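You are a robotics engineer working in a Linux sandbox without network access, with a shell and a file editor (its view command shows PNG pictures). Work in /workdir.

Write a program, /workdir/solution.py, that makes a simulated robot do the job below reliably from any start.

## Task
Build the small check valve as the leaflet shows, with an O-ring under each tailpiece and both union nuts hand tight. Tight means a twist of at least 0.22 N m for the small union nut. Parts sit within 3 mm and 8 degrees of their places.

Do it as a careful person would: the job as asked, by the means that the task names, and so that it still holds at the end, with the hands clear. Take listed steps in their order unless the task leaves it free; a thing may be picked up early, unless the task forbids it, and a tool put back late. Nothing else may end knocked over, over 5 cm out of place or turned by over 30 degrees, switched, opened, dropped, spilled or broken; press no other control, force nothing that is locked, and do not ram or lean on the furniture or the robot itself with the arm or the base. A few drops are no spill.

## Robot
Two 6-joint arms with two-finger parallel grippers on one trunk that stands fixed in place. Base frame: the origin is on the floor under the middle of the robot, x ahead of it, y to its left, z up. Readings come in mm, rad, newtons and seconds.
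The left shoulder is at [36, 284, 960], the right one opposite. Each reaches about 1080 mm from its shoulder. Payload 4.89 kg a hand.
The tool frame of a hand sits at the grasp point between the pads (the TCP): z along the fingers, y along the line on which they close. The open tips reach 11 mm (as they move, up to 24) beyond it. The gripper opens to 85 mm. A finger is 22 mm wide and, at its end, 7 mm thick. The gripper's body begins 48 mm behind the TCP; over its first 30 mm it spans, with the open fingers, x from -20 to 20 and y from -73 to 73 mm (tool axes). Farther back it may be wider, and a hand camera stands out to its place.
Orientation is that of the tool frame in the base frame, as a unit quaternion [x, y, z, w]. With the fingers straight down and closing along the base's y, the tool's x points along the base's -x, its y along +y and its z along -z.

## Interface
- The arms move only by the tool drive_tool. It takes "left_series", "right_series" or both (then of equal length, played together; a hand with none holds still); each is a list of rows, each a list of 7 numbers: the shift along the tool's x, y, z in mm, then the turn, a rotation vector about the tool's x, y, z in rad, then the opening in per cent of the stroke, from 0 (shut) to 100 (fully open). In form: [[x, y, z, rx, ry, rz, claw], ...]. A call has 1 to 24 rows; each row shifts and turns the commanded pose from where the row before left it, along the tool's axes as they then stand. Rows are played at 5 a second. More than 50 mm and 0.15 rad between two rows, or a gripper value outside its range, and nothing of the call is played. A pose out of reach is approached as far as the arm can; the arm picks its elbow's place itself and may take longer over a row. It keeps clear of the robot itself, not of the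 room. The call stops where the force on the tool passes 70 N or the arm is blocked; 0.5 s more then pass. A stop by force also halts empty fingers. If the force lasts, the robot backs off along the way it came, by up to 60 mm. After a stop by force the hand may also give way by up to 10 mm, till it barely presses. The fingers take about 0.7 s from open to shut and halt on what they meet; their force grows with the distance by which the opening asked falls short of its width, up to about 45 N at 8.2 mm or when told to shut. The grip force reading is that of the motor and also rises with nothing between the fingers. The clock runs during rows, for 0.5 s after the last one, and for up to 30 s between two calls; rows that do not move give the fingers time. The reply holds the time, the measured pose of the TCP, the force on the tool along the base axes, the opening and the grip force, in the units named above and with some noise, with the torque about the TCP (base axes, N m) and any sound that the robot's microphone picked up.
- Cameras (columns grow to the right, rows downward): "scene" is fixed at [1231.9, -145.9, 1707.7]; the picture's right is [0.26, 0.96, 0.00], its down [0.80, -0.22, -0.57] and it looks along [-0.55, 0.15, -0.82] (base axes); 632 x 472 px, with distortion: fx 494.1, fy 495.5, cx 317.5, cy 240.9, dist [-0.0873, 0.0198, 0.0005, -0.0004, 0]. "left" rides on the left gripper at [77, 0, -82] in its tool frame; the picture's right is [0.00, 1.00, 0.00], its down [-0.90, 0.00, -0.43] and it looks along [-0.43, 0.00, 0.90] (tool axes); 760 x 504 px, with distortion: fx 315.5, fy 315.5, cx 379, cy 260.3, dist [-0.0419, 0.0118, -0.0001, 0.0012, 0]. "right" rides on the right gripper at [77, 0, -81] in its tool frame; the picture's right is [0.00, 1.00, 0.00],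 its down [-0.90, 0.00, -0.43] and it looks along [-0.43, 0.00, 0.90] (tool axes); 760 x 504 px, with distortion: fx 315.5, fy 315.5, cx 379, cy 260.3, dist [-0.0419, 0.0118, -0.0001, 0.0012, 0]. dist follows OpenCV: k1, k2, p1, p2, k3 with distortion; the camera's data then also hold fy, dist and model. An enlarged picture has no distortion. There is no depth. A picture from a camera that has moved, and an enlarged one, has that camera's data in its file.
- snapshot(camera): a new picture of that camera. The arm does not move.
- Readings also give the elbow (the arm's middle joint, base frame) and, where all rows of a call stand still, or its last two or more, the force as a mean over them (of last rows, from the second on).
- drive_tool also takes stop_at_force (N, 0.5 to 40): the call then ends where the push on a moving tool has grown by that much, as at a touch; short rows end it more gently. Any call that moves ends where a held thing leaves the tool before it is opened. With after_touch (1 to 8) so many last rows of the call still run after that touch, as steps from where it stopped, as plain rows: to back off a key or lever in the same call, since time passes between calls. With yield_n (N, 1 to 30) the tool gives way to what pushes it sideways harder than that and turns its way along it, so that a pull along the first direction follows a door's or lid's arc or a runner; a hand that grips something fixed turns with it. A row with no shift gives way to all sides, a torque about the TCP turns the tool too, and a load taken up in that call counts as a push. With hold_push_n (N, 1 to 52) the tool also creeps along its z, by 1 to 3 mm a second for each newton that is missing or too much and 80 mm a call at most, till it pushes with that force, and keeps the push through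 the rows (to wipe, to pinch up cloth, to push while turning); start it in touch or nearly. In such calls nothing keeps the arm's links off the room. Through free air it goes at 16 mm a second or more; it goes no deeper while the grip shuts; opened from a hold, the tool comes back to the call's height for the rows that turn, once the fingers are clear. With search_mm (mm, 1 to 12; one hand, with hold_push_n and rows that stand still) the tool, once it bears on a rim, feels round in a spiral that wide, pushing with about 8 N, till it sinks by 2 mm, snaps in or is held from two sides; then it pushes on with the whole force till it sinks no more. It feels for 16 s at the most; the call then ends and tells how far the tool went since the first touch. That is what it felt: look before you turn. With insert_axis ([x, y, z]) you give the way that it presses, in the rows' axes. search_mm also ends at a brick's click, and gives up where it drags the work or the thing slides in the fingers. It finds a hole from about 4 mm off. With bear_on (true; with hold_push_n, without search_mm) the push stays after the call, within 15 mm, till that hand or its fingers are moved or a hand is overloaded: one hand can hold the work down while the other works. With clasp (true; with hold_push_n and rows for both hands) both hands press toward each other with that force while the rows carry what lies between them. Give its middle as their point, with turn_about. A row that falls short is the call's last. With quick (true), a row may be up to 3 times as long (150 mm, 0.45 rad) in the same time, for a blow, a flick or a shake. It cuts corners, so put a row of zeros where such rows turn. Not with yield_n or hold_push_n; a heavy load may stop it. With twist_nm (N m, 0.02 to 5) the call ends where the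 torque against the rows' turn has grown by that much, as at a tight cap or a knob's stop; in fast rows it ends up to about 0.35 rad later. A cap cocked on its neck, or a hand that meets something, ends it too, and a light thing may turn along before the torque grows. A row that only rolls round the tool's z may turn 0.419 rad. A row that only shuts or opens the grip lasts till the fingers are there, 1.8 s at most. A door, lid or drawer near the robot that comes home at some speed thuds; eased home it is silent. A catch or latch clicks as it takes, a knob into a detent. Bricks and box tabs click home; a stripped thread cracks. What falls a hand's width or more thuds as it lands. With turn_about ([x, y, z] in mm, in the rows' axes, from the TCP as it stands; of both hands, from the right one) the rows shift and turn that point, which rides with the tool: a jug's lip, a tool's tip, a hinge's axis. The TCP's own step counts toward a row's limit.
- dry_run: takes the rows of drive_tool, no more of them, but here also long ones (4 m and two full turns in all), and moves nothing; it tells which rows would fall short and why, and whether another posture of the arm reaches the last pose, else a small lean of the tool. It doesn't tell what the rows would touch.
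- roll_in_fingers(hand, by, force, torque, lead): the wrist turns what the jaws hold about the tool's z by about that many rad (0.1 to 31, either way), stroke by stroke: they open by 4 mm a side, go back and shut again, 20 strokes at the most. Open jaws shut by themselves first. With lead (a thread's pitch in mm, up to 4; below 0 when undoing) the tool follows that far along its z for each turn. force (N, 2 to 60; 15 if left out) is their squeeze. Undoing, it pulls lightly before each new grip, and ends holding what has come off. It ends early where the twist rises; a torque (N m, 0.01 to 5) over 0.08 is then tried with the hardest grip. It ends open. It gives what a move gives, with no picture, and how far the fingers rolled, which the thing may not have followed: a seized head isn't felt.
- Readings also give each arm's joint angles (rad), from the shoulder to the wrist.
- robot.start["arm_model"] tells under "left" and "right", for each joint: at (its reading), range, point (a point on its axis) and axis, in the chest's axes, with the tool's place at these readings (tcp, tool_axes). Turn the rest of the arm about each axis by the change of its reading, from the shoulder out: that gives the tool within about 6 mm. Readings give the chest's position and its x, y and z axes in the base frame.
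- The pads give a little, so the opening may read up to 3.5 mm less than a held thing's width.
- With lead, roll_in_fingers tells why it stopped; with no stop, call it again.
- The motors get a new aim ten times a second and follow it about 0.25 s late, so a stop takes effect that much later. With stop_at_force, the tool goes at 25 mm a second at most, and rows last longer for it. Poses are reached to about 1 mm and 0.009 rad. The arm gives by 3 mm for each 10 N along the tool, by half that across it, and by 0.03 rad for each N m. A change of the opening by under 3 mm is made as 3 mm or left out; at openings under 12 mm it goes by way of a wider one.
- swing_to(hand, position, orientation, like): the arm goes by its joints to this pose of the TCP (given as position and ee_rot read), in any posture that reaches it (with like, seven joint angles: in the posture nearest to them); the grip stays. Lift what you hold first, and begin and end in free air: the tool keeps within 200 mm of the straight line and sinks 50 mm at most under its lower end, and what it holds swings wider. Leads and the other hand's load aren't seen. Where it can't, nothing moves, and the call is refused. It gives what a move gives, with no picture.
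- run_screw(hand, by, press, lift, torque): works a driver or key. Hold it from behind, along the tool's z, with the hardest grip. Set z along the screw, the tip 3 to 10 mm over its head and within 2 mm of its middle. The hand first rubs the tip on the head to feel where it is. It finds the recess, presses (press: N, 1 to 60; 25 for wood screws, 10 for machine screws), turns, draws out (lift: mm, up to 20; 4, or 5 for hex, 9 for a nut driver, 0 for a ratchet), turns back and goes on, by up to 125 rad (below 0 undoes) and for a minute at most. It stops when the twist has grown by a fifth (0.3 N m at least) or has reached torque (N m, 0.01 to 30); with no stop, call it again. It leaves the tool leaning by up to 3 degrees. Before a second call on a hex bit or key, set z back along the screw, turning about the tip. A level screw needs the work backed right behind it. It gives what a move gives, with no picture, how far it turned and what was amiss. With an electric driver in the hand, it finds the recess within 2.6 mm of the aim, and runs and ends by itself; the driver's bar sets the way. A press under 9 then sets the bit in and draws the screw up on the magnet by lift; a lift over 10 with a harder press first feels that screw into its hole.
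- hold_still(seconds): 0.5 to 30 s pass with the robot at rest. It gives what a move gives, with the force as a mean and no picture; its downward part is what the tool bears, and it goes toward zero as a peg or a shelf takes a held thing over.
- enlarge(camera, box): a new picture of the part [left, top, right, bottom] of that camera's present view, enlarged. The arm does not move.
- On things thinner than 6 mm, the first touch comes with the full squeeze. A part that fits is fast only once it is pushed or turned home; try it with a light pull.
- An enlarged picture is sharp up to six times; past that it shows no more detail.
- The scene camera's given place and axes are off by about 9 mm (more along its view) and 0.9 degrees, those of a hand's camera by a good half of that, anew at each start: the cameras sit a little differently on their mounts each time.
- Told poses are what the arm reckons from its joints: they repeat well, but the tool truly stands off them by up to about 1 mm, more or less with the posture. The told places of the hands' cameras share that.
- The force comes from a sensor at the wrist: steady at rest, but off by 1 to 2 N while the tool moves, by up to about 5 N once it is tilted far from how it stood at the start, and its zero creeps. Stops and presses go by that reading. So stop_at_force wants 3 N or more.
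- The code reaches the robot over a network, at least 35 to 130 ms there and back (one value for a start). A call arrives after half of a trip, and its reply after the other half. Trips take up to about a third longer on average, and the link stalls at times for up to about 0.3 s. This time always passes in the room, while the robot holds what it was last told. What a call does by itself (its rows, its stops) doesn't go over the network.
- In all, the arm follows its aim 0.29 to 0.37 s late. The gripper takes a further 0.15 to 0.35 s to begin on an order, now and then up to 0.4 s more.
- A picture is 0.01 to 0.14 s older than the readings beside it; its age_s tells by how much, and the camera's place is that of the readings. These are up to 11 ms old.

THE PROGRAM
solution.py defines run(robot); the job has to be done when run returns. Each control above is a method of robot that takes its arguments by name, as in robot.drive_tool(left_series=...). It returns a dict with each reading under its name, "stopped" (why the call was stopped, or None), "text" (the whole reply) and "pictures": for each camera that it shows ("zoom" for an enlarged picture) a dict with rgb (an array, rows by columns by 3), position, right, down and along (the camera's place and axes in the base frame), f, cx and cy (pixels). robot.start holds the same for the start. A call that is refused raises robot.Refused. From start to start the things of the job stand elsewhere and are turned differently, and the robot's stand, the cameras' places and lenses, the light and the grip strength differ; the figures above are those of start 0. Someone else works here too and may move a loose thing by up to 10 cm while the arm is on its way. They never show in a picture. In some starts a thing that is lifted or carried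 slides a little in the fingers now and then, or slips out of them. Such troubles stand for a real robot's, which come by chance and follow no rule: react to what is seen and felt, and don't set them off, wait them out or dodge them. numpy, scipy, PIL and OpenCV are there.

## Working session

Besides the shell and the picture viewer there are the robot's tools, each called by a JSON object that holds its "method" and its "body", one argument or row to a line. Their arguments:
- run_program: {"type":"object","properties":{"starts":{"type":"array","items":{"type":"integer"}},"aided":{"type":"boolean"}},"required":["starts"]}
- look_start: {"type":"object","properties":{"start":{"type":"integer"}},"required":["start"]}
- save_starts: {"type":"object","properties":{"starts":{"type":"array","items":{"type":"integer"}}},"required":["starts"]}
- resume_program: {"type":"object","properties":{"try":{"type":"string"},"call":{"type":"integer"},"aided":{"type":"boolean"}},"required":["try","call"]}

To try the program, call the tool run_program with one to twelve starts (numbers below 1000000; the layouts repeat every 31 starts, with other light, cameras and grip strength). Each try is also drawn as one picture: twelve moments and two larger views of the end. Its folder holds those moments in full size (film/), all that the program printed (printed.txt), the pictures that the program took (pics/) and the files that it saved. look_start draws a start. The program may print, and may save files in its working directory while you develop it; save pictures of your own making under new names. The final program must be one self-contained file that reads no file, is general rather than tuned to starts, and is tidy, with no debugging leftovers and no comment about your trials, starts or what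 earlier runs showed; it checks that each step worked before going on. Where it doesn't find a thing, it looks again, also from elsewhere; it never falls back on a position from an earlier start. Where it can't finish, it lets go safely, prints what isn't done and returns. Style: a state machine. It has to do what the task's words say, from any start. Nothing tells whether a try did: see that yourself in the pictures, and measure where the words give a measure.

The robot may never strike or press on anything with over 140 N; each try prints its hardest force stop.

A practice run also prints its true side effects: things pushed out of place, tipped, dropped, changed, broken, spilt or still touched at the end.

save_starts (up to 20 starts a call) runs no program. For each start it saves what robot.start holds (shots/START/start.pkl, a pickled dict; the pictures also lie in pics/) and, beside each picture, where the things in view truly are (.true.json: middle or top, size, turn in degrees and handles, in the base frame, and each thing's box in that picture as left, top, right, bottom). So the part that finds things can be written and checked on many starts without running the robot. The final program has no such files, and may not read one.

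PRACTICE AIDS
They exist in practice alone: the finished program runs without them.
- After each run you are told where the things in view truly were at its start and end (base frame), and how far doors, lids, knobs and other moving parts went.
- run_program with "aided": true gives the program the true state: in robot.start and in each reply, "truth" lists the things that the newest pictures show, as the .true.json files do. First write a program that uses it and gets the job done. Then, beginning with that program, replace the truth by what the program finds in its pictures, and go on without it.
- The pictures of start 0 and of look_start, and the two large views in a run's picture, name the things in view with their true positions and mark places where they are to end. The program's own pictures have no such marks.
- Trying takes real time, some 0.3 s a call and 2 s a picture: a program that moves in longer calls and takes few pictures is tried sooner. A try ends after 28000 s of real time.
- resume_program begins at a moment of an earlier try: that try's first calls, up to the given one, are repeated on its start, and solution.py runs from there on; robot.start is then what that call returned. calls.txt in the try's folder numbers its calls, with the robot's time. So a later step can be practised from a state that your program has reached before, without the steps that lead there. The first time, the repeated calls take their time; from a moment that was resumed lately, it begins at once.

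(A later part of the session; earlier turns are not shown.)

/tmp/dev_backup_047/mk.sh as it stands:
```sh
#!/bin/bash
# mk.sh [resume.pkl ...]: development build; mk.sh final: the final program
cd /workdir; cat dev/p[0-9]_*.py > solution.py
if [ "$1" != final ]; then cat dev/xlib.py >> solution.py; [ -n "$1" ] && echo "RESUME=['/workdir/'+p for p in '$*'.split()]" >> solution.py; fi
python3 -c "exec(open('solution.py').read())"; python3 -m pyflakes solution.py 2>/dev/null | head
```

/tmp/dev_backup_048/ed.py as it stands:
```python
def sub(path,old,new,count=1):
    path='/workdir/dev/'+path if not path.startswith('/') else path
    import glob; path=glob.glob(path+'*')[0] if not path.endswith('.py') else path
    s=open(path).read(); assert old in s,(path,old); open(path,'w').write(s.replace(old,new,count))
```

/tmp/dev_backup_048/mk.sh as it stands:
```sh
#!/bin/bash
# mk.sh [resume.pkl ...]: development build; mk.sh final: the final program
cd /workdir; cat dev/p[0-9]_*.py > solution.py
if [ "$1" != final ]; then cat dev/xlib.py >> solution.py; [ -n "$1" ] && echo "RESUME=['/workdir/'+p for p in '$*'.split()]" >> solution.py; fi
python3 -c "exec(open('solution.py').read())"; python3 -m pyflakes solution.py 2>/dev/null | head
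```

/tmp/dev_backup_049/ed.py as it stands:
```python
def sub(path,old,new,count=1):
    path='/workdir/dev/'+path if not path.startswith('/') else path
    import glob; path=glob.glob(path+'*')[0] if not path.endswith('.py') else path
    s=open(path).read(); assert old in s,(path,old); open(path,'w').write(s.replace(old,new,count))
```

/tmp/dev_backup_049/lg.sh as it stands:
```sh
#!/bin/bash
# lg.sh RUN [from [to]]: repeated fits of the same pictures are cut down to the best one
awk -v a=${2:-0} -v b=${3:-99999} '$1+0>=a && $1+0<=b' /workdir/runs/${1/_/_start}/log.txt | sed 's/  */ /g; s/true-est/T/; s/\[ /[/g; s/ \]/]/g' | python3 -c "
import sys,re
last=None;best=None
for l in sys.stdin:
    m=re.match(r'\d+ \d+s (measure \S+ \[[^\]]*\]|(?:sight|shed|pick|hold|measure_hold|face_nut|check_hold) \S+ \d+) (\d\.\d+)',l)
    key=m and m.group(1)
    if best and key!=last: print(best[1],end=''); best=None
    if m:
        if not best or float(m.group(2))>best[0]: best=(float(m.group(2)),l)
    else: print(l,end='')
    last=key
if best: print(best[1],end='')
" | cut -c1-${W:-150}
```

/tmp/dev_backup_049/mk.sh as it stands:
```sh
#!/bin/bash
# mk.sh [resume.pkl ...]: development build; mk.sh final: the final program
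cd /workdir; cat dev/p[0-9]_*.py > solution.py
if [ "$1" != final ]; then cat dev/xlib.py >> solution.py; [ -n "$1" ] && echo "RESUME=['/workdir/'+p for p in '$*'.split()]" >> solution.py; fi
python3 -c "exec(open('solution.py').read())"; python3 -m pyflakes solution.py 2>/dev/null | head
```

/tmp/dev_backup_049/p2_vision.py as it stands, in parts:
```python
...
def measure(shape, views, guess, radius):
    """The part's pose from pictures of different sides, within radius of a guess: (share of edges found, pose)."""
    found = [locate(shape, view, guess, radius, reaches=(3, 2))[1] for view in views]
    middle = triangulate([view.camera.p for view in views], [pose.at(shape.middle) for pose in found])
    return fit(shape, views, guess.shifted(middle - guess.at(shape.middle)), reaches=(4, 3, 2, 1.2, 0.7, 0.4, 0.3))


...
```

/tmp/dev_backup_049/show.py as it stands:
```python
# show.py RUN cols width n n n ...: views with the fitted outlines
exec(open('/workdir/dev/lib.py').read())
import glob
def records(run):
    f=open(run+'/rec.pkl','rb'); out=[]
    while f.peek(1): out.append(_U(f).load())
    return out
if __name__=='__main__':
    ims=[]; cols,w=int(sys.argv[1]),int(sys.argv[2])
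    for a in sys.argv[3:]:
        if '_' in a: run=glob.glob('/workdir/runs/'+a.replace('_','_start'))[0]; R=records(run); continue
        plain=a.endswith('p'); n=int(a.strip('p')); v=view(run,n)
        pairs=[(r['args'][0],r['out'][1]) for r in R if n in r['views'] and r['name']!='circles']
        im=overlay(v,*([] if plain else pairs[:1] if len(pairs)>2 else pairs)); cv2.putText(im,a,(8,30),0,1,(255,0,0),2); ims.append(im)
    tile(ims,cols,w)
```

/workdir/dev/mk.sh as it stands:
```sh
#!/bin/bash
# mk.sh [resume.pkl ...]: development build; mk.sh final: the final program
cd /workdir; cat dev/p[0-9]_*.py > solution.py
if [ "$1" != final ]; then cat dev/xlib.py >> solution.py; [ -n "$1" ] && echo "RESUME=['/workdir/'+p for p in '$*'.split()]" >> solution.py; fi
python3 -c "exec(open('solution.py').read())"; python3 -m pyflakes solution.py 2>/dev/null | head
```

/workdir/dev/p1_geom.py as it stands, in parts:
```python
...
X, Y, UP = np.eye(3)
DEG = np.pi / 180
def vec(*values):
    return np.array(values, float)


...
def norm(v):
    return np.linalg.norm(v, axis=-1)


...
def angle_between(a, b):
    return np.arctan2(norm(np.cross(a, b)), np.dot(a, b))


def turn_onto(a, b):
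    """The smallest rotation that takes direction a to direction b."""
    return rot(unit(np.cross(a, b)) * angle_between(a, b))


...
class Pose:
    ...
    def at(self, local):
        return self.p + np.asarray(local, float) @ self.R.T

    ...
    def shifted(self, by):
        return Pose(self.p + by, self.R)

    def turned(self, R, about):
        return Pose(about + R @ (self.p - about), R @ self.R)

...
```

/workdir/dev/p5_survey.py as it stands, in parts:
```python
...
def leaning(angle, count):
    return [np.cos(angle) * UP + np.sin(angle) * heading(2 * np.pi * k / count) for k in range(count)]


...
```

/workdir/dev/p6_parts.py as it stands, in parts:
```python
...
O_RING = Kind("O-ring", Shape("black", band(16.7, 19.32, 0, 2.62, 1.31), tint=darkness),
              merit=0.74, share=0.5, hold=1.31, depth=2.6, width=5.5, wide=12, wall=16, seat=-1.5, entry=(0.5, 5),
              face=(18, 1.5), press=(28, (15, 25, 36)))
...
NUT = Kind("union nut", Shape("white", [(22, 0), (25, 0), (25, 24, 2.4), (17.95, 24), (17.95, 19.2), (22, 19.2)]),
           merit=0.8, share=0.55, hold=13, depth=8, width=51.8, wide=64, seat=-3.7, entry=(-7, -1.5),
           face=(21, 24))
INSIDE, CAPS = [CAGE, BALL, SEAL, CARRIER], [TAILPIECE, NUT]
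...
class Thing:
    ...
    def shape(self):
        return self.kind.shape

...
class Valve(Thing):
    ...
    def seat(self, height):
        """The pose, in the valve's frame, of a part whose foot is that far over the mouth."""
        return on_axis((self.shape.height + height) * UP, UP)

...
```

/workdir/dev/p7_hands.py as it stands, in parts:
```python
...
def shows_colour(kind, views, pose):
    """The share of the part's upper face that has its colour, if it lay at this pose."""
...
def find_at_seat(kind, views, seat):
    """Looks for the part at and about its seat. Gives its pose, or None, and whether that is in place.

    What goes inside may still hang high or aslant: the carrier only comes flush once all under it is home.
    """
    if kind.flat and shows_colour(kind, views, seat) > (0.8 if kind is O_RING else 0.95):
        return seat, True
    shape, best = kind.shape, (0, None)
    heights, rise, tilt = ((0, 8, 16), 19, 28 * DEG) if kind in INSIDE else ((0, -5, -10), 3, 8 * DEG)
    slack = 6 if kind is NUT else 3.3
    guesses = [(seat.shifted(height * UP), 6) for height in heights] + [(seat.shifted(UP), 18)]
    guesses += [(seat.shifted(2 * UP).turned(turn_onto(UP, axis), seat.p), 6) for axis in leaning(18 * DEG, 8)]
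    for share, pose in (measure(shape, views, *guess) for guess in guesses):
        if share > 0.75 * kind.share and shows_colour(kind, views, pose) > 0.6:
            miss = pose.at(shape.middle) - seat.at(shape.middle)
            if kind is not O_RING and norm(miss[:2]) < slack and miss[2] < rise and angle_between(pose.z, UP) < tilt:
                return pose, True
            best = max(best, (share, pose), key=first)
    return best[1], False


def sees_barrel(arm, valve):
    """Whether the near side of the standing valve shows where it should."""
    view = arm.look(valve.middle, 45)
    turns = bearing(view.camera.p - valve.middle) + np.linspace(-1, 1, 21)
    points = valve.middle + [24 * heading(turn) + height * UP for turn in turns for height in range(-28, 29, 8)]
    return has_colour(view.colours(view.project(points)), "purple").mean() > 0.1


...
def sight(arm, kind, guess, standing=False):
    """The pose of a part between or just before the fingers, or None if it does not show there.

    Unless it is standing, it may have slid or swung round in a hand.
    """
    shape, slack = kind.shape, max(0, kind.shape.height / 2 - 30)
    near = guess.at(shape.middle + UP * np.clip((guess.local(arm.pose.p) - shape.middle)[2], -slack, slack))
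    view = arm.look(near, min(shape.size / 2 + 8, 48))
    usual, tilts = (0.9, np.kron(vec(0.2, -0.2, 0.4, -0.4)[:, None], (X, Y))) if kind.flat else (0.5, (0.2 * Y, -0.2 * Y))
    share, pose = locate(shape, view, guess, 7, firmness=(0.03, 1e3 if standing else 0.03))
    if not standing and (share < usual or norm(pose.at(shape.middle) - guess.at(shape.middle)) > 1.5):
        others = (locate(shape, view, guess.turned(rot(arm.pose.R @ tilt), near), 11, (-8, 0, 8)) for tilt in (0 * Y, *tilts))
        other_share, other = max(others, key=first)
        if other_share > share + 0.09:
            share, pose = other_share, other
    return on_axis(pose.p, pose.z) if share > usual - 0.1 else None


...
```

```bash
cd /workdir; cat > /tmp/ed1.py <<'E'
exec(open('/workdir/dev/ed.py').read())
s=open('/workdir/dev/p7_hands.py').read()
a=s.index('    shape, best = kind.shape, (0, None)'); b=s.index('def sees_barrel')
s=s[:a]+'''    shape, slack, astray = kind.shape, 6 if kind is NUT else 3.3, []
    heights, rise, tilt = ((0, 8, 16), 19, 28 * DEG) if kind in INSIDE else ((0, -5, -10), 3, 8 * DEG)
    level = [(seat.shifted(height * UP), 6) for height in heights]
    askew = [(seat.shifted(2 * UP).turned(turn_onto(UP, axis), seat.p), 6) for axis in leaning(18 * DEG, 8)]
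    for guesses in (level, askew + [(seat.shifted(UP), 18)]):
        for share, pose in sorted((measure(shape, views, *guess) for guess in guesses), key=first, reverse=True):
            if share > 0.75 * kind.share and shows_colour(kind, views, pose) > 0.6:
                miss = pose.at(shape.middle) - seat.at(shape.middle)
                if kind is not O_RING and norm(miss[:2]) < slack and miss[2] < rise and angle_between(pose.z, UP) < tilt:
                    return pose, True
                astray.append((share, pose))
    return max(astray, key=first, default=(0, None))[1], False


'''+s[b:]
open('/workdir/dev/p7_hands.py','w').write(s)
sub('p7_','''    usual, tilts = (0.9, np.kron(vec(0.2, -0.2, 0.4, -0.4)[:, None], (X, Y))) if kind.flat else (0.5, (0.2 * Y, -0.2 * Y))
''','''    least = 0.8 if kind.flat else min(0.4, kind.share)
    tilts = np.kron(vec(0.2, -0.2, 0.4, -0.4)[:, None], (X, Y)) if kind.flat else (0.2 * Y, -0.2 * Y)
''')
sub('p7_','(share < usual or norm','(share < max(0.5, least + 0.1) or norm')
sub('p7_','if share > usual - 0.1 else None','if share > least else None')
E
python3 /tmp/ed1.py; W=170 dev/lg.sh 050_206 | grep -B5 -A7 "PRINT.*cage does not" | cut -c1-170; python3 dev/show.py 2 500 050_206 $(W=170 dev/lg.sh 050_206 | grep -B4 "PRINT.*cage does not" | grep "pick CAGE\|sight CAGE" | awk '{print $5}')
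```

```text
103 183s circles 10.45 [30] 0.92 [932.1 -151.3 819.4] d [-0.8 1.5]
103 183s circles 12.05 [30] 2.22 [933.1 -152.8 819.4] d [0.1 -0.]
103 183s grasp right cost 6 lean 8 tilt 8 0.3s
106 188s pick CAGE 31 0.85 d(tool) [-0.1 -0. 0.3] [-7.8 -0.1] w 42.3 T [-0.2 -0.3 0.9] t0
108 191s feel pick False short [0.4 -0.1 -0.1] at [931. -153.5 830.4] w 42.0
110 193s PRINT fetch: the cage does not sit properly in the fingers
110 193s SETBACK
110 193s == RECOVER cage
113 201s == SURVEY cage
136 241s survey body [610 -168 822] t0 | ball [731 -116 782] t0 | piece [584 -81 784] t0 | n nut [921 -65 782] t0 | -ring [515 -64 780] t0 | seal [844 -160 782] t0 | rrie
136 241s == STAND cage
143 264s measure INLET_UP [38, 39] 0.38 [610.7 -168.8 768.6] d [-0. -0.2 -1.8] [-0.4 0.6] T [0.7 -0.8 1.4] t0
146 267s circles 10.5 [40] 0.63 [607.1 -165. 872.6] d [-2.9 2.6]
```

View /tmp/a.png

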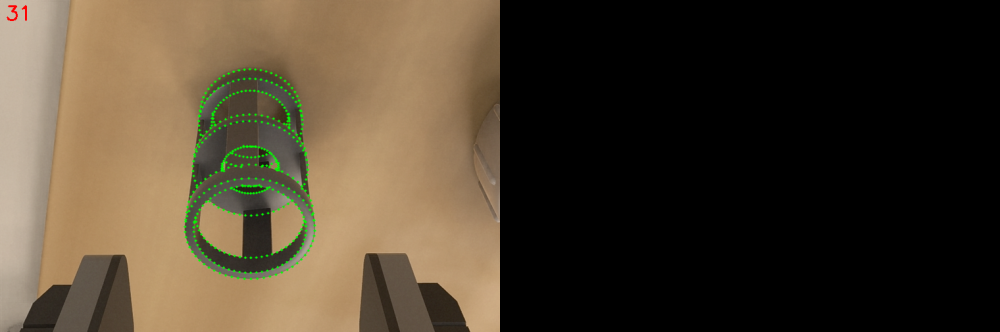

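```bash
cd /workdir; dev/mk.sh
```

```text
(no output)
```

{"method": "run_program", "body": {
  "starts": [211,212,213,199,201,208,197,193,194,195],
  "aided": true
}}

```text
start 211: the program ran to its end; ended at 766 s after 441 calls; force stops 0; side effects: none; picture: runs/051_start211/film.png
truly, at the start (base frame, mm): clear valve body middle [780.0, -3.0, 823.0], turned 167.0 degrees; grey ball cage middle [880.0, 16.0, 795.0], turned 50.0 degrees; orange check ball middle [734.0, -90.0, 781.0], turned -53.0 degrees; thick seat seal middle [895.0, -110.0, 781.0], turned 0.0 degrees; small tailpiece middle [780.0, -167.0, 780.0], turned -31.0 degrees; small tailpiece middle [583.0, -165.0, 780.0], turned 173.0 degrees; white seat carrier middle [703.0, 58.0, 773.0], turned 179.0 degrees; thin o-ring middle [565.0, -15.0, 780.0], turned 0.0 degrees; small union nut middle [970.0, -15.0, 782.0], turned 0.0 degrees; thin o-ring middle [565.0, -100.0, 780.0], turned 0.0 degrees; small union nut middle [1058.0, -174.0, 778.0], turned -172.0 degrees; inlet tailpiece middle [578.0, 206.0, 791.0], turned 66.0 degrees; inlet union nut middle [595.0, 198.0, 791.0], turned -114.0 degrees; clear check valve middle [650.0, 174.0, 791.0], turned 66.0 degrees; outlet union nut middle [706.0, 149.0, 791.0], turned 66.0 degrees; outlet tailpiece middle [723.0, 141.0, 791.0], turned -114.0 degrees
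truly, at the end (base frame, mm): clear valve body middle [769.0, -20.0, 823.0], turned 166.0 degrees; thick seat seal middle [659.0, -90.0, 772.0], turned 54.0 degrees; small tailpiece middle [780.0, -167.0, 780.0], turned -31.0 degrees; small tailpiece middle [583.0, -165.0, 780.0], turned 173.0 degrees; white seat carrier middle [703.0, 58.0, 773.0], turned 179.0 degrees; thin o-ring middle [565.0, -15.0, 780.0], turned 0.0 degrees; small union nut middle [970.0, -15.0, 782.0], turned 0.0 degrees; thin o-ring middle [565.0, -100.0, 780.0], turned -1.0 degrees; small union nut middle [1058.0, -174.0, 778.0], turned -173.0 degrees; valve leaflet middle [626.0, 412.0, 893.0], turned -1.0 degrees
truly, parts that move: desk sign back leaf turns from -20 (shut) to 0 (open) degrees: 0 at the start, 0 to 0 on the way, 0 at the end
insert: no body is at [769. -21. 824.]
insert: no body is at [768. -21. 824.]
insert: no body is at [769. -21. 824.]
survey: the valve's body is not in sight
survey: the valve's body is not in sight
survey: the valve's body is not in sight
survey: the valve's body is not in sight
not done: fitting the seat seal, fitting the carrier, fitting the O-ring, fitting the tailpiece, fitting the union nut, fitting the O-ring, fitting the tailpiece, fitting the union nut, standing the valve on the board

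start 212: the program ran to its end; ended at 1095 s after 607 calls; force stops 0; side effects: none; picture: runs/051_start212/film.png
truly, at the start (base frame, mm): clear valve body middle [661.0, 21.0, 795.0], turned 23.0 degrees; grey ball cage middle [844.0, 1.0, 795.0], turned -6.0 degrees; orange check ball middle [606.0, 144.0, 771.0], turned 7.0 degrees; thick seat seal middle [845.0, -60.0, 781.0], turned 0.0 degrees; small tailpiece middle [774.0, -100.0, 784.0], turned -58.0 degrees; small tailpiece middle [575.0, -92.0, 783.0], turned -81.0 degrees; white seat carrier middle [620.0, 10.0, 783.0], turned -104.0 degrees; thin o-ring middle [515.0, 35.0, 780.0], turned 0.0 degrees; small union nut middle [920.0, 35.0, 782.0], turned 0.0 degrees; thin o-ring middle [515.0, -50.0, 780.0], turned 0.0 degrees; small union nut middle [1023.0, -63.0, 782.0], turned 98.0 degrees; inlet union nut middle [545.0, 248.0, 791.0], turned -114.0 degrees; inlet tailpiece middle [528.0, 256.0, 791.0], turned 66.0 degrees; clear check valve middle [600.0, 224.0, 791.0], turned 66.0 degrees; outlet union nut middle [656.0, 199.0, 791.0], turned 66.0 degrees; outlet tailpiece middle [673.0, 191.0, 791.0], turned -114.0 degrees
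truly, at the end (base frame, mm): clear valve body middle [730.0, 18.0, 823.0], turned -49.0 degrees; small tailpiece middle [730.0, 18.0, 889.0], turned -59.0 degrees; small tailpiece middle [575.0, -92.0, 783.0], turned -81.0 degrees; white seat carrier middle [730.0, 18.0, 862.0], turned -104.0 degrees; thin o-ring middle [730.0, 18.0, 874.0], turned -1.0 degrees; small union nut middle [590.0, 12.0, 782.0], turned -23.0 degrees; thin o-ring middle [515.0, -50.0, 780.0], turned 0.0 degrees; small union nut middle [1023.0, -63.0, 782.0], turned 98.0 degrees; valve leaflet middle [572.0, 435.0, 893.0], turned -1.0 degrees
truly, parts that move: desk sign back leaf turns from -20 (shut) to 0 (open) degrees: 0 at the start, 0 to 0 on the way, 0 at the end
insert: no body is at [731.  18. 824.]
fetch: no union nut is at [731.  18. 877.]
fetch: no union nut is at [731.  18. 879.]
fetch: no union nut is at [731.  17. 877.]
fetch: no union nut is at [728.  20. 881.]
fetch: no union nut is at [730.  18. 877.]
fetch: no union nut is at [731.  17. 877.]
not done: fitting the union nut, fitting the O-ring, fitting the tailpiece, fitting the union nut, standing the valve on the board

start 213: the program ran to its end; ended at 1086 s after 624 calls; force stops 0; side effects: none; picture: runs/051_start213/film.png
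truly, at the start (base frame, mm): clear valve body middle [716.0, 228.0, 784.0], turned 0.0 degrees; grey ball cage middle [766.0, 74.0, 796.0], turned -55.0 degrees; orange check ball middle [651.0, 7.0, 783.0], turned 54.0 degrees; thick seat seal middle [795.0, -10.0, 781.0], turned 0.0 degrees; small tailpiece middle [523.0, -66.0, 780.0], turned 92.0 degrees; small tailpiece middle [527.0, 83.0, 783.0], turned -150.0 degrees; white seat carrier middle [618.0, 169.0, 775.0], turned 179.0 degrees; thin o-ring middle [465.0, 85.0, 780.0], turned 0.0 degrees; small union nut middle [836.0, 92.0, 782.0], turned -117.0 degrees; thin o-ring middle [465.0, 0.0, 780.0], turned 0.0 degrees; small union nut middle [976.0, 72.0, 782.0], turned 177.0 degrees; outlet tailpiece middle [623.0, 241.0, 791.0], turned -114.0 degrees; outlet union nut middle [606.0, 249.0, 791.0], turned 66.0 degrees; clear check valve middle [550.0, 274.0, 791.0], turned 66.0 degrees; inlet union nut middle [495.0, 298.0, 791.0], turned -114.0 degrees; red desk sign middle [779.0, 396.0, 807.0], turned -16.0 degrees
truly, at the end (base frame, mm): clear valve body middle [680.0, 39.0, 823.0], turned -44.0 degrees; small tailpiece middle [523.0, -66.0, 780.0], turned 92.0 degrees; small tailpiece middle [550.0, 101.0, 783.0], turned -153.0 degrees; white seat carrier middle [680.0, 39.0, 862.0], turned 69.0 degrees; thin o-ring middle [680.0, 39.0, 874.0], turned -6.0 degrees; small union nut middle [836.0, 92.0, 782.0], turned -117.0 degrees; thin o-ring middle [465.0, 0.0, 780.0], turned 0.0 degrees; small union nut middle [976.0, 72.0, 782.0], turned 177.0 degrees; valve leaflet middle [528.0, 531.0, 893.0], turned 1.0 degrees
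truly, parts that move: desk sign back leaf turns from -20 (shut) to 0 (open) degrees: 0 at the start, 0 to 0 on the way, 0 at the end
insert: no body is at [679.  39. 824.]
insert: no body is at [679.  39. 824.]
survey: the valve's body is not in sight
survey: the valve's body is not in sight
survey: the valve's body is not in sight
survey: the valve's body is not in sight
survey: the valve's body is not in sight
survey: the valve's body is not in sight
not done: fitting the tailpiece, fitting the union nut, fitting the O-ring, fitting the tailpiece, fitting the union nut, standing the valve on the board

start 199: the program ran to its end; ended at 836 s after 437 calls; force stops 0; side effects: none; picture: runs/051_start199/film.png
truly, at the start (base frame, mm): clear valve body middle [641.0, 77.0, 823.0], turned -103.0 degrees; grey ball cage middle [760.0, 62.0, 795.0], turned 85.0 degrees; orange check ball middle [558.0, 54.0, 781.0], turned 114.0 degrees; thick seat seal middle [745.0, -10.0, 781.0], turned 0.0 degrees; small tailpiece middle [660.0, -61.0, 782.0], turned -88.0 degrees; small tailpiece middle [479.0, 100.0, 783.0], turned 105.0 degrees; white seat carrier middle [640.0, 156.0, 773.0], turned -17.0 degrees; thin o-ring middle [415.0, 85.0, 780.0], turned 0.0 degrees; small union nut middle [742.0, 123.0, 782.0], turned 85.0 degrees; thin o-ring middle [415.0, 0.0, 780.0], turned 0.0 degrees; small union nut middle [924.0, -50.0, 779.0], turned -37.0 degrees; valve leaflet middle [476.0, 479.0, 893.0], turned 0.0 degrees; clear check valve middle [500.0, 274.0, 791.0], turned 66.0 degrees; outlet union nut middle [556.0, 249.0, 791.0], turned 66.0 degrees; outlet tailpiece middle [573.0, 241.0, 791.0], turned -114.0 degrees; inlet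 union nut middle [445.0, 298.0, 791.0], turned -114.0 degrees
truly, at the end (base frame, mm): clear valve body middle [651.0, 41.0, 823.0], turned -110.0 degrees; thick seat seal middle [519.0, -30.0, 772.0], turned 46.0 degrees; small tailpiece middle [660.0, -62.0, 781.0], turned -90.0 degrees; small tailpiece middle [479.0, 100.0, 783.0], turned 105.0 degrees; white seat carrier middle [640.0, 156.0, 773.0], turned -17.0 degrees; thin o-ring middle [415.0, 85.0, 780.0], turned 0.0 degrees; small union nut middle [742.0, 123.0, 782.0], turned 85.0 degrees; thin o-ring middle [415.0, 0.0, 780.0], turned 0.0 degrees; small union nut middle [924.0, -50.0, 779.0], turned -38.0 degrees; valve leaflet middle [476.0, 479.0, 893.0], turned 0.0 degrees
truly, parts that move: desk sign back leaf turns from -20 (shut) to 0 (open) degrees: 0 at the start, 0 to 0 on the way, 0 at the end
insert: no body is at [652.  41. 824.]
insert: no body is at [652.  41. 824.]
survey: the valve's body is not in sight
insert: no body is at [652.  41. 824.]
survey: the valve's body is not in sight
survey: the valve's body is not in sight
survey: the valve's body is not in sight
not done: fitting the seat seal, fitting the carrier, fitting the O-ring, fitting the tailpiece, fitting the union nut, fitting the O-ring, fitting the tailpiece, fitting the union nut, standing the valve on the board

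start 201: the program ran to its end; ended at 1498 s after 857 calls; force stops 0; side effects: none; picture: runs/051_start201/film.png
truly, at the start (base frame, mm): clear valve body middle [714.0, 22.0, 823.0], turned -88.0 degrees; grey ball cage middle [858.0, 80.0, 795.0], turned -172.0 degrees; orange check ball middle [584.0, -34.0, 781.0], turned 176.0 degrees; thick seat seal middle [795.0, -10.0, 781.0], turned 0.0 degrees; small tailpiece middle [646.0, -52.0, 784.0], turned -54.0 degrees; small tailpiece middle [765.0, -68.0, 780.0], turned 72.0 degrees; white seat carrier middle [593.0, 19.0, 783.0], turned -169.0 degrees; thin o-ring middle [465.0, 85.0, 780.0], turned 0.0 degrees; small union nut middle [749.0, 150.0, 778.0], turned -83.0 degrees; thin o-ring middle [465.0, 0.0, 780.0], turned 0.0 degrees; small union nut middle [994.0, -24.0, 779.0], turned -45.0 degrees; outlet tailpiece middle [623.0, 241.0, 791.0], turned -114.0 degrees; outlet union nut middle [606.0, 249.0, 791.0], turned 66.0 degrees; clear check valve middle [550.0, 274.0, 791.0], turned 66.0 degrees; red desk sign middle [779.0, 396.0, 807.0], turned -16.0 degrees; inlet union nut middle [495.0, 298.0, 791.0], turned -114.0 degrees
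truly, at the end (base frame, mm): clear valve body middle [702.0, 39.0, 851.0], turned -82.0 degrees; small tailpiece middle [702.0, 40.0, 917.0], turned -59.0 degrees; small tailpiece middle [702.0, 40.0, 785.0], turned -58.0 degrees; white seat carrier middle [702.0, 39.0, 889.0], turned -170.0 degrees; small union nut middle [702.0, 39.0, 901.0], turned 149.0 degrees; small union nut middle [702.0, 39.0, 800.0], turned -173.0 degrees; valve leaflet middle [522.0, 529.0, 893.0], turned 1.0 degrees
truly, parts that move: desk sign back leaf turns from -20 (shut) to 0 (open) degrees: 0 at the start, 0 to 0 on the way, 0 at the end
fetch: the cage is no longer at [859.  81. 796.]
insert: no body is at [712.  43. 824.]
nut tight at 0.82 N m
nut tight at 0.38 N m

start 208: the program ran to its end; ended at 1412 s after 832 calls; force stops 0; side effects: none; picture: runs/051_start208/film.png
truly, at the start (base frame, mm): clear valve body middle [570.0, 103.0, 823.0], turned -13.0 degrees; grey ball cage middle [763.0, 64.0, 795.0], turned 98.0 degrees; orange check ball middle [644.0, -15.0, 783.0], turned -146.0 degrees; thick seat seal middle [745.0, -10.0, 781.0], turned 0.0 degrees; small tailpiece middle [483.0, 55.0, 783.0], turned 79.0 degrees; small tailpiece middle [545.0, -50.0, 783.0], turned -30.0 degrees; white seat carrier middle [562.0, 34.0, 783.0], turned 21.0 degrees; thin o-ring middle [415.0, 85.0, 780.0], turned 0.0 degrees; small union nut middle [726.0, 142.0, 780.0], turned 5.0 degrees; thin o-ring middle [415.0, 0.0, 780.0], turned 0.0 degrees; small union nut middle [840.0, -72.0, 778.0], turned -87.0 degrees; inlet union nut middle [445.0, 298.0, 791.0], turned -114.0 degrees; inlet tailpiece middle [428.0, 306.0, 791.0], turned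 66.0 degrees; clear check valve middle [500.0, 274.0, 791.0], turned 66.0 degrees; valve leaflet middle [470.0, 508.0, 893.0], turned 2.0 degrees; outlet union nut middle [556.0, 249.0, 791.0], turned 66.0 degrees
truly, at the end (base frame, mm): clear valve body middle [651.0, 39.0, 851.0], turned -4.0 degrees; thick seat seal middle [651.0, 40.0, 873.0], turned 7.0 degrees; small tailpiece middle [651.0, 40.0, 917.0], turned 68.0 degrees; small tailpiece middle [652.0, 40.0, 785.0], turned 36.0 degrees; white seat carrier middle [651.0, 39.0, 889.0], turned 24.0 degrees; small union nut middle [651.0, 39.0, 901.0], turned -166.0 degrees; small union nut middle [651.0, 39.0, 800.0], turned -96.0 degrees; valve leaflet middle [470.0, 508.0, 893.0], turned 2.0 degrees
truly, parts that move: desk sign back leaf turns from -20 (shut) to 0 (open) degrees: 0 at the start, 0 to 0 on the way, 0 at the end
insert: no body is at [652.  71. 824.]
insert: no body is at [652.  72. 824.]
nut tight at 0.36 N m
nut tight at 0.37 N m

start 197: the program ran to its end; ended at 1514 s after 919 calls; force stops 0; side effects: none; picture: runs/051_start197/film.png
truly, at the start (base frame, mm): clear valve body middle [705.0, 89.0, 823.0], turned -27.0 degrees; grey ball cage middle [792.0, 54.0, 795.0], turned -143.0 degrees; orange check ball middle [612.0, 151.0, 771.0], turned -121.0 degrees; thick seat seal middle [795.0, -10.0, 781.0], turned 0.0 degrees; small tailpiece middle [549.0, 104.0, 783.0], turned 137.0 degrees; small tailpiece middle [689.0, -47.0, 784.0], turned -35.0 degrees; white seat carrier middle [582.0, 41.0, 783.0], turned -93.0 degrees; thin o-ring middle [465.0, 85.0, 780.0], turned 0.0 degrees; small union nut middle [870.0, 85.0, 782.0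], turned 0.0 degrees; thin o-ring middle [465.0, 0.0, 780.0], turned 0.0 degrees; small union nut middle [969.0, -18.0, 782.0], turned -41.0 degrees; red desk sign middle [779.0, 396.0, 807.0], turned -16.0 degrees; desk sign back leaf middle [785.0, 415.0, 807.0], turned to 0.0 degrees (shut -20.0, open 0.0); valve leaflet middle [514.0, 528.0, 893.0], turned 0.0 degrees; outlet union nut middle [606.0, 249.0, 791.0], turned 66.0 degrees; outlet tailpiece middle [623.0, 241.0, 791.0], turned -114.0 degrees
truly, at the end (base frame, mm): clear valve body middle [701.0, 39.0, 851.0], turned -54.0 degrees; small tailpiece middle [702.0, 40.0, 917.0], turned -43.0 degrees; white seat carrier middle [701.0, 39.0, 889.0], turned -101.0 degrees; small union nut middle [701.0, 39.0, 901.0], turned 175.0 degrees; small union nut middle [701.0, 39.0, 800.0], turned -120.0 degrees; valve leaflet middle [514.0, 528.0, 893.0], turned 0.0 degrees
truly, parts that move: desk sign back leaf turns from -20 (shut) to 0 (open) degrees: 0 at the start, 0 to 0 on the way, 0 at the end; gauge needle turns from 0 (shut) to 240 (open) degrees: -0 at the start, -0 to -0 on the way, -0 at the end
fetch: the tailpiece is no longer at [549. 104. 784.]
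insert: no body is at [681.  61. 824.]
insert: no body is at [681.  62. 824.]
nut tight at 0.39 N m
nut tight at 0.38 N m

start 193: the program ran to its end; ended at 1576 s after 923 calls; force stops 0; side effects: none; picture: runs/051_start193/film.png
truly, at the start (base frame, mm): clear valve body middle [668.0, 125.0, 823.0], turned -76.0 degrees; grey ball cage middle [756.0, 50.0, 795.0], turned -27.0 degrees; orange check ball middle [503.0, 193.0, 771.0], turned 117.0 degrees; thick seat seal middle [745.0, -10.0, 781.0], turned 0.0 degrees; small tailpiece middle [483.0, 145.0, 780.0], turned -13.0 degrees; small tailpiece middle [568.0, -66.0, 780.0], turned -15.0 degrees; white seat carrier middle [677.0, 48.0, 785.0], turned -13.0 degrees; thin o-ring middle [415.0, 85.0, 780.0], turned 0.0 degrees; small union nut middle [820.0, 85.0, 782.0], turned 0.0 degrees; thin o-ring middle [415.0, 0.0, 780.0], turned 0.0 degrees; small union nut middle [896.0, 52.0, 782.0], turned -95.0 degrees; red desk sign middle [729.0, 396.0, 807.0], turned -16.0 degrees; desk sign back leaf middle [735.0, 415.0, 807.0], turned to 0.0 degrees (shut -20.0, open 0.0); outlet tailpiece middle [573.0, 241.0, 791.0], turned -114.0 degrees; outlet union nut middle [556.0, 249.0, 791.0], turned 66.0 degrees; clear check valve middle [500.0, 274.0, 791.0], turned 66.0 degrees
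truly, at the end (base frame, mm): clear valve body middle [651.0, 39.0, 851.0], turned -121.0 degrees; small tailpiece middle [651.0, 40.0, 917.0], turned -14.0 degrees; small tailpiece middle [651.0, 40.0, 785.0], turned 21.0 degrees; white seat carrier middle [651.0, 39.0, 889.0], turned -7.0 degrees; small union nut middle [651.0, 39.0, 800.0], turned 180.0 degrees; small union nut middle [651.0, 39.0, 901.0], turned 66.0 degrees; valve leaflet middle [473.0, 516.0, 893.0], turned 2.0 degrees
truly, parts that move: desk sign back leaf turns from -20 (shut) to 0 (open) degrees: 0 at the start, 0 to 0 on the way, 0 at the end
insert: no body is at [562.  51. 823.]
fetch: no union nut is at [559.  54. 881.]
fetch: no union nut is at [560.  53. 884.]
fetch: no union nut is at [560.  54. 884.]
fetch: no union nut is at [562.  50. 875.]
nut tight at 0.40 N m
nut tight at 0.39 N m

start 194: the program ran to its end; ended at 1581 s after 890 calls; force stops 0; side effects: none; picture: runs/051_start194/film.png
truly, at the start (base frame, mm): clear valve body middle [690.0, 101.0, 784.0], turned 178.0 degrees; grey ball cage middle [750.0, -137.0, 796.0], turned 167.0 degrees; orange check ball middle [644.0, -161.0, 783.0], turned 130.0 degrees; thick seat seal middle [795.0, -160.0, 781.0], turned 0.0 degrees; small tailpiece middle [535.0, -4.0, 780.0], turned 107.0 degrees; small tailpiece middle [533.0, -111.0, 783.0], turned 143.0 degrees; white seat carrier middle [697.0, -113.0, 785.0], turned 103.0 degrees; thin o-ring middle [465.0, -65.0, 780.0], turned 0.0 degrees; small union nut middle [856.0, -53.0, 782.0], turned -108.0 degrees; thin o-ring middle [465.0, -150.0, 780.0], turned 0.0 degrees; small union nut middle [949.0, -127.0, 782.0], turned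 20.0 degrees; valve leaflet middle [524.0, 316.0, 893.0], turned 1.0 degrees; clear check valve middle [550.0, 124.0, 791.0], turned 66.0 degrees; outlet union nut middle [606.0, 99.0, 791.0], turned 66.0 degrees; outlet tailpiece middle [623.0, 91.0, 791.0], turned -114.0 degrees; inlet union nut middle [495.0, 148.0, 791.0], turned -114.0 degrees
truly, at the end (base frame, mm): clear valve body middle [691.0, -110.0, 851.0], turned 21.0 degrees; small tailpiece middle [691.0, -110.0, 785.0], turned -112.0 degrees; small tailpiece middle [691.0, -110.0, 917.0], turned 146.0 degrees; white seat carrier middle [691.0, -110.0, 889.0], turned 103.0 degrees; small union nut middle [691.0, -110.0, 901.0], turned 80.0 degrees; small union nut middle [691.0, -110.0, 800.0], turned 154.0 degrees
truly, parts that move: desk sign back leaf turns from -20 (shut) to 0 (open) degrees: 0 at the start, 0 to 0 on the way, 0 at the end
insert: no body is at [728. -72. 824.]
nut tight at 0.40 N m
insert: the right arm was stopped: stopped in row 5 (right hand): the held thing left the tool; the commanded pose is now the measured one
tighten: the left arm was stopped: stopped in row 5 (left hand): the held thing left the tool; the commanded pose is now the measured one
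nut tight at 0.70 N m

start 195: the program ran to its end; ended at 875 s after 538 calls; force stops 0; side effects: none; picture: runs/051_start195/film.png
truly, at the start (base frame, mm): clear valve body middle [617.0, 49.0, 823.0], turned 175.0 degrees; grey ball cage middle [728.0, 48.0, 795.0], turned -5.0 degrees; orange check ball middle [611.0, 124.0, 781.0], turned -63.0 degrees; thick seat seal middle [745.0, -10.0, 781.0], turned 0.0 degrees; small tailpiece middle [564.0, -65.0, 780.0], turned -58.0 degrees; small tailpiece middle [501.0, -49.0, 783.0], turned -176.0 degrees; white seat carrier middle [516.0, 110.0, 783.0], turned 58.0 degrees; thin o-ring middle [415.0, 85.0, 780.0], turned 0.0 degrees; small union nut middle [818.0, 69.0, 782.0], turned 8.0 degrees; thin o-ring middle [415.0, 0.0, 780.0], turned 0.0 degrees; small union nut middle [939.0, 92.0, 780.0], turned 121.0 degrees; valve leaflet middle [475.0, 501.0, 893.0], turned 1.0 degrees; clear check valve middle [500.0, 274.0, 791.0], turned 66.0 degrees; inlet union nut middle [445.0, 298.0, 791.0], turned -114.0 degrees; inlet tailpiece middle [428.0, 306.0, 791.0], turned 66.0 degrees; outlet union nut middle [556.0, 249.0, 791.0], turned 66.0 degrees
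truly, at the end (base frame, mm): clear valve body middle [622.0, 19.0, 823.0], turned 168.0 degrees; small tailpiece middle [510.0, 110.0, 783.0], turned 22.0 degrees; small tailpiece middle [501.0, -49.0, 783.0], turned -176.0 degrees; white seat carrier middle [622.0, 19.0, 862.0], turned 55.0 degrees; thin o-ring middle [622.0, 19.0, 874.0], turned -5.0 degrees; small union nut middle [818.0, 69.0, 782.0], turned 8.0 degrees; thin o-ring middle [416.0, 0.0, 780.0], turned 0.0 degrees; small union nut middle [939.0, 92.0, 780.0], turned 121.0 degrees; valve leaflet middle [475.0, 501.0, 893.0], turned 1.0 degrees
truly, parts that move: desk sign back leaf turns from -20 (shut) to 0 (open) degrees: 0 at the start, 0 to 0 on the way, 0 at the end
insert: no body is at [622.  19. 824.]
insert: no body is at [623.  19. 824.]
survey: the valve's body is not in sight
survey: the valve's body is not in sight
survey: the valve's body is not in sight
survey: the valve's body is not in sight
survey: the valve's body is not in sight
not done: fitting the tailpiece, fitting the union nut, fitting the O-ring, fitting the tailpiece, fitting the union nut, standing the valve on the board
```

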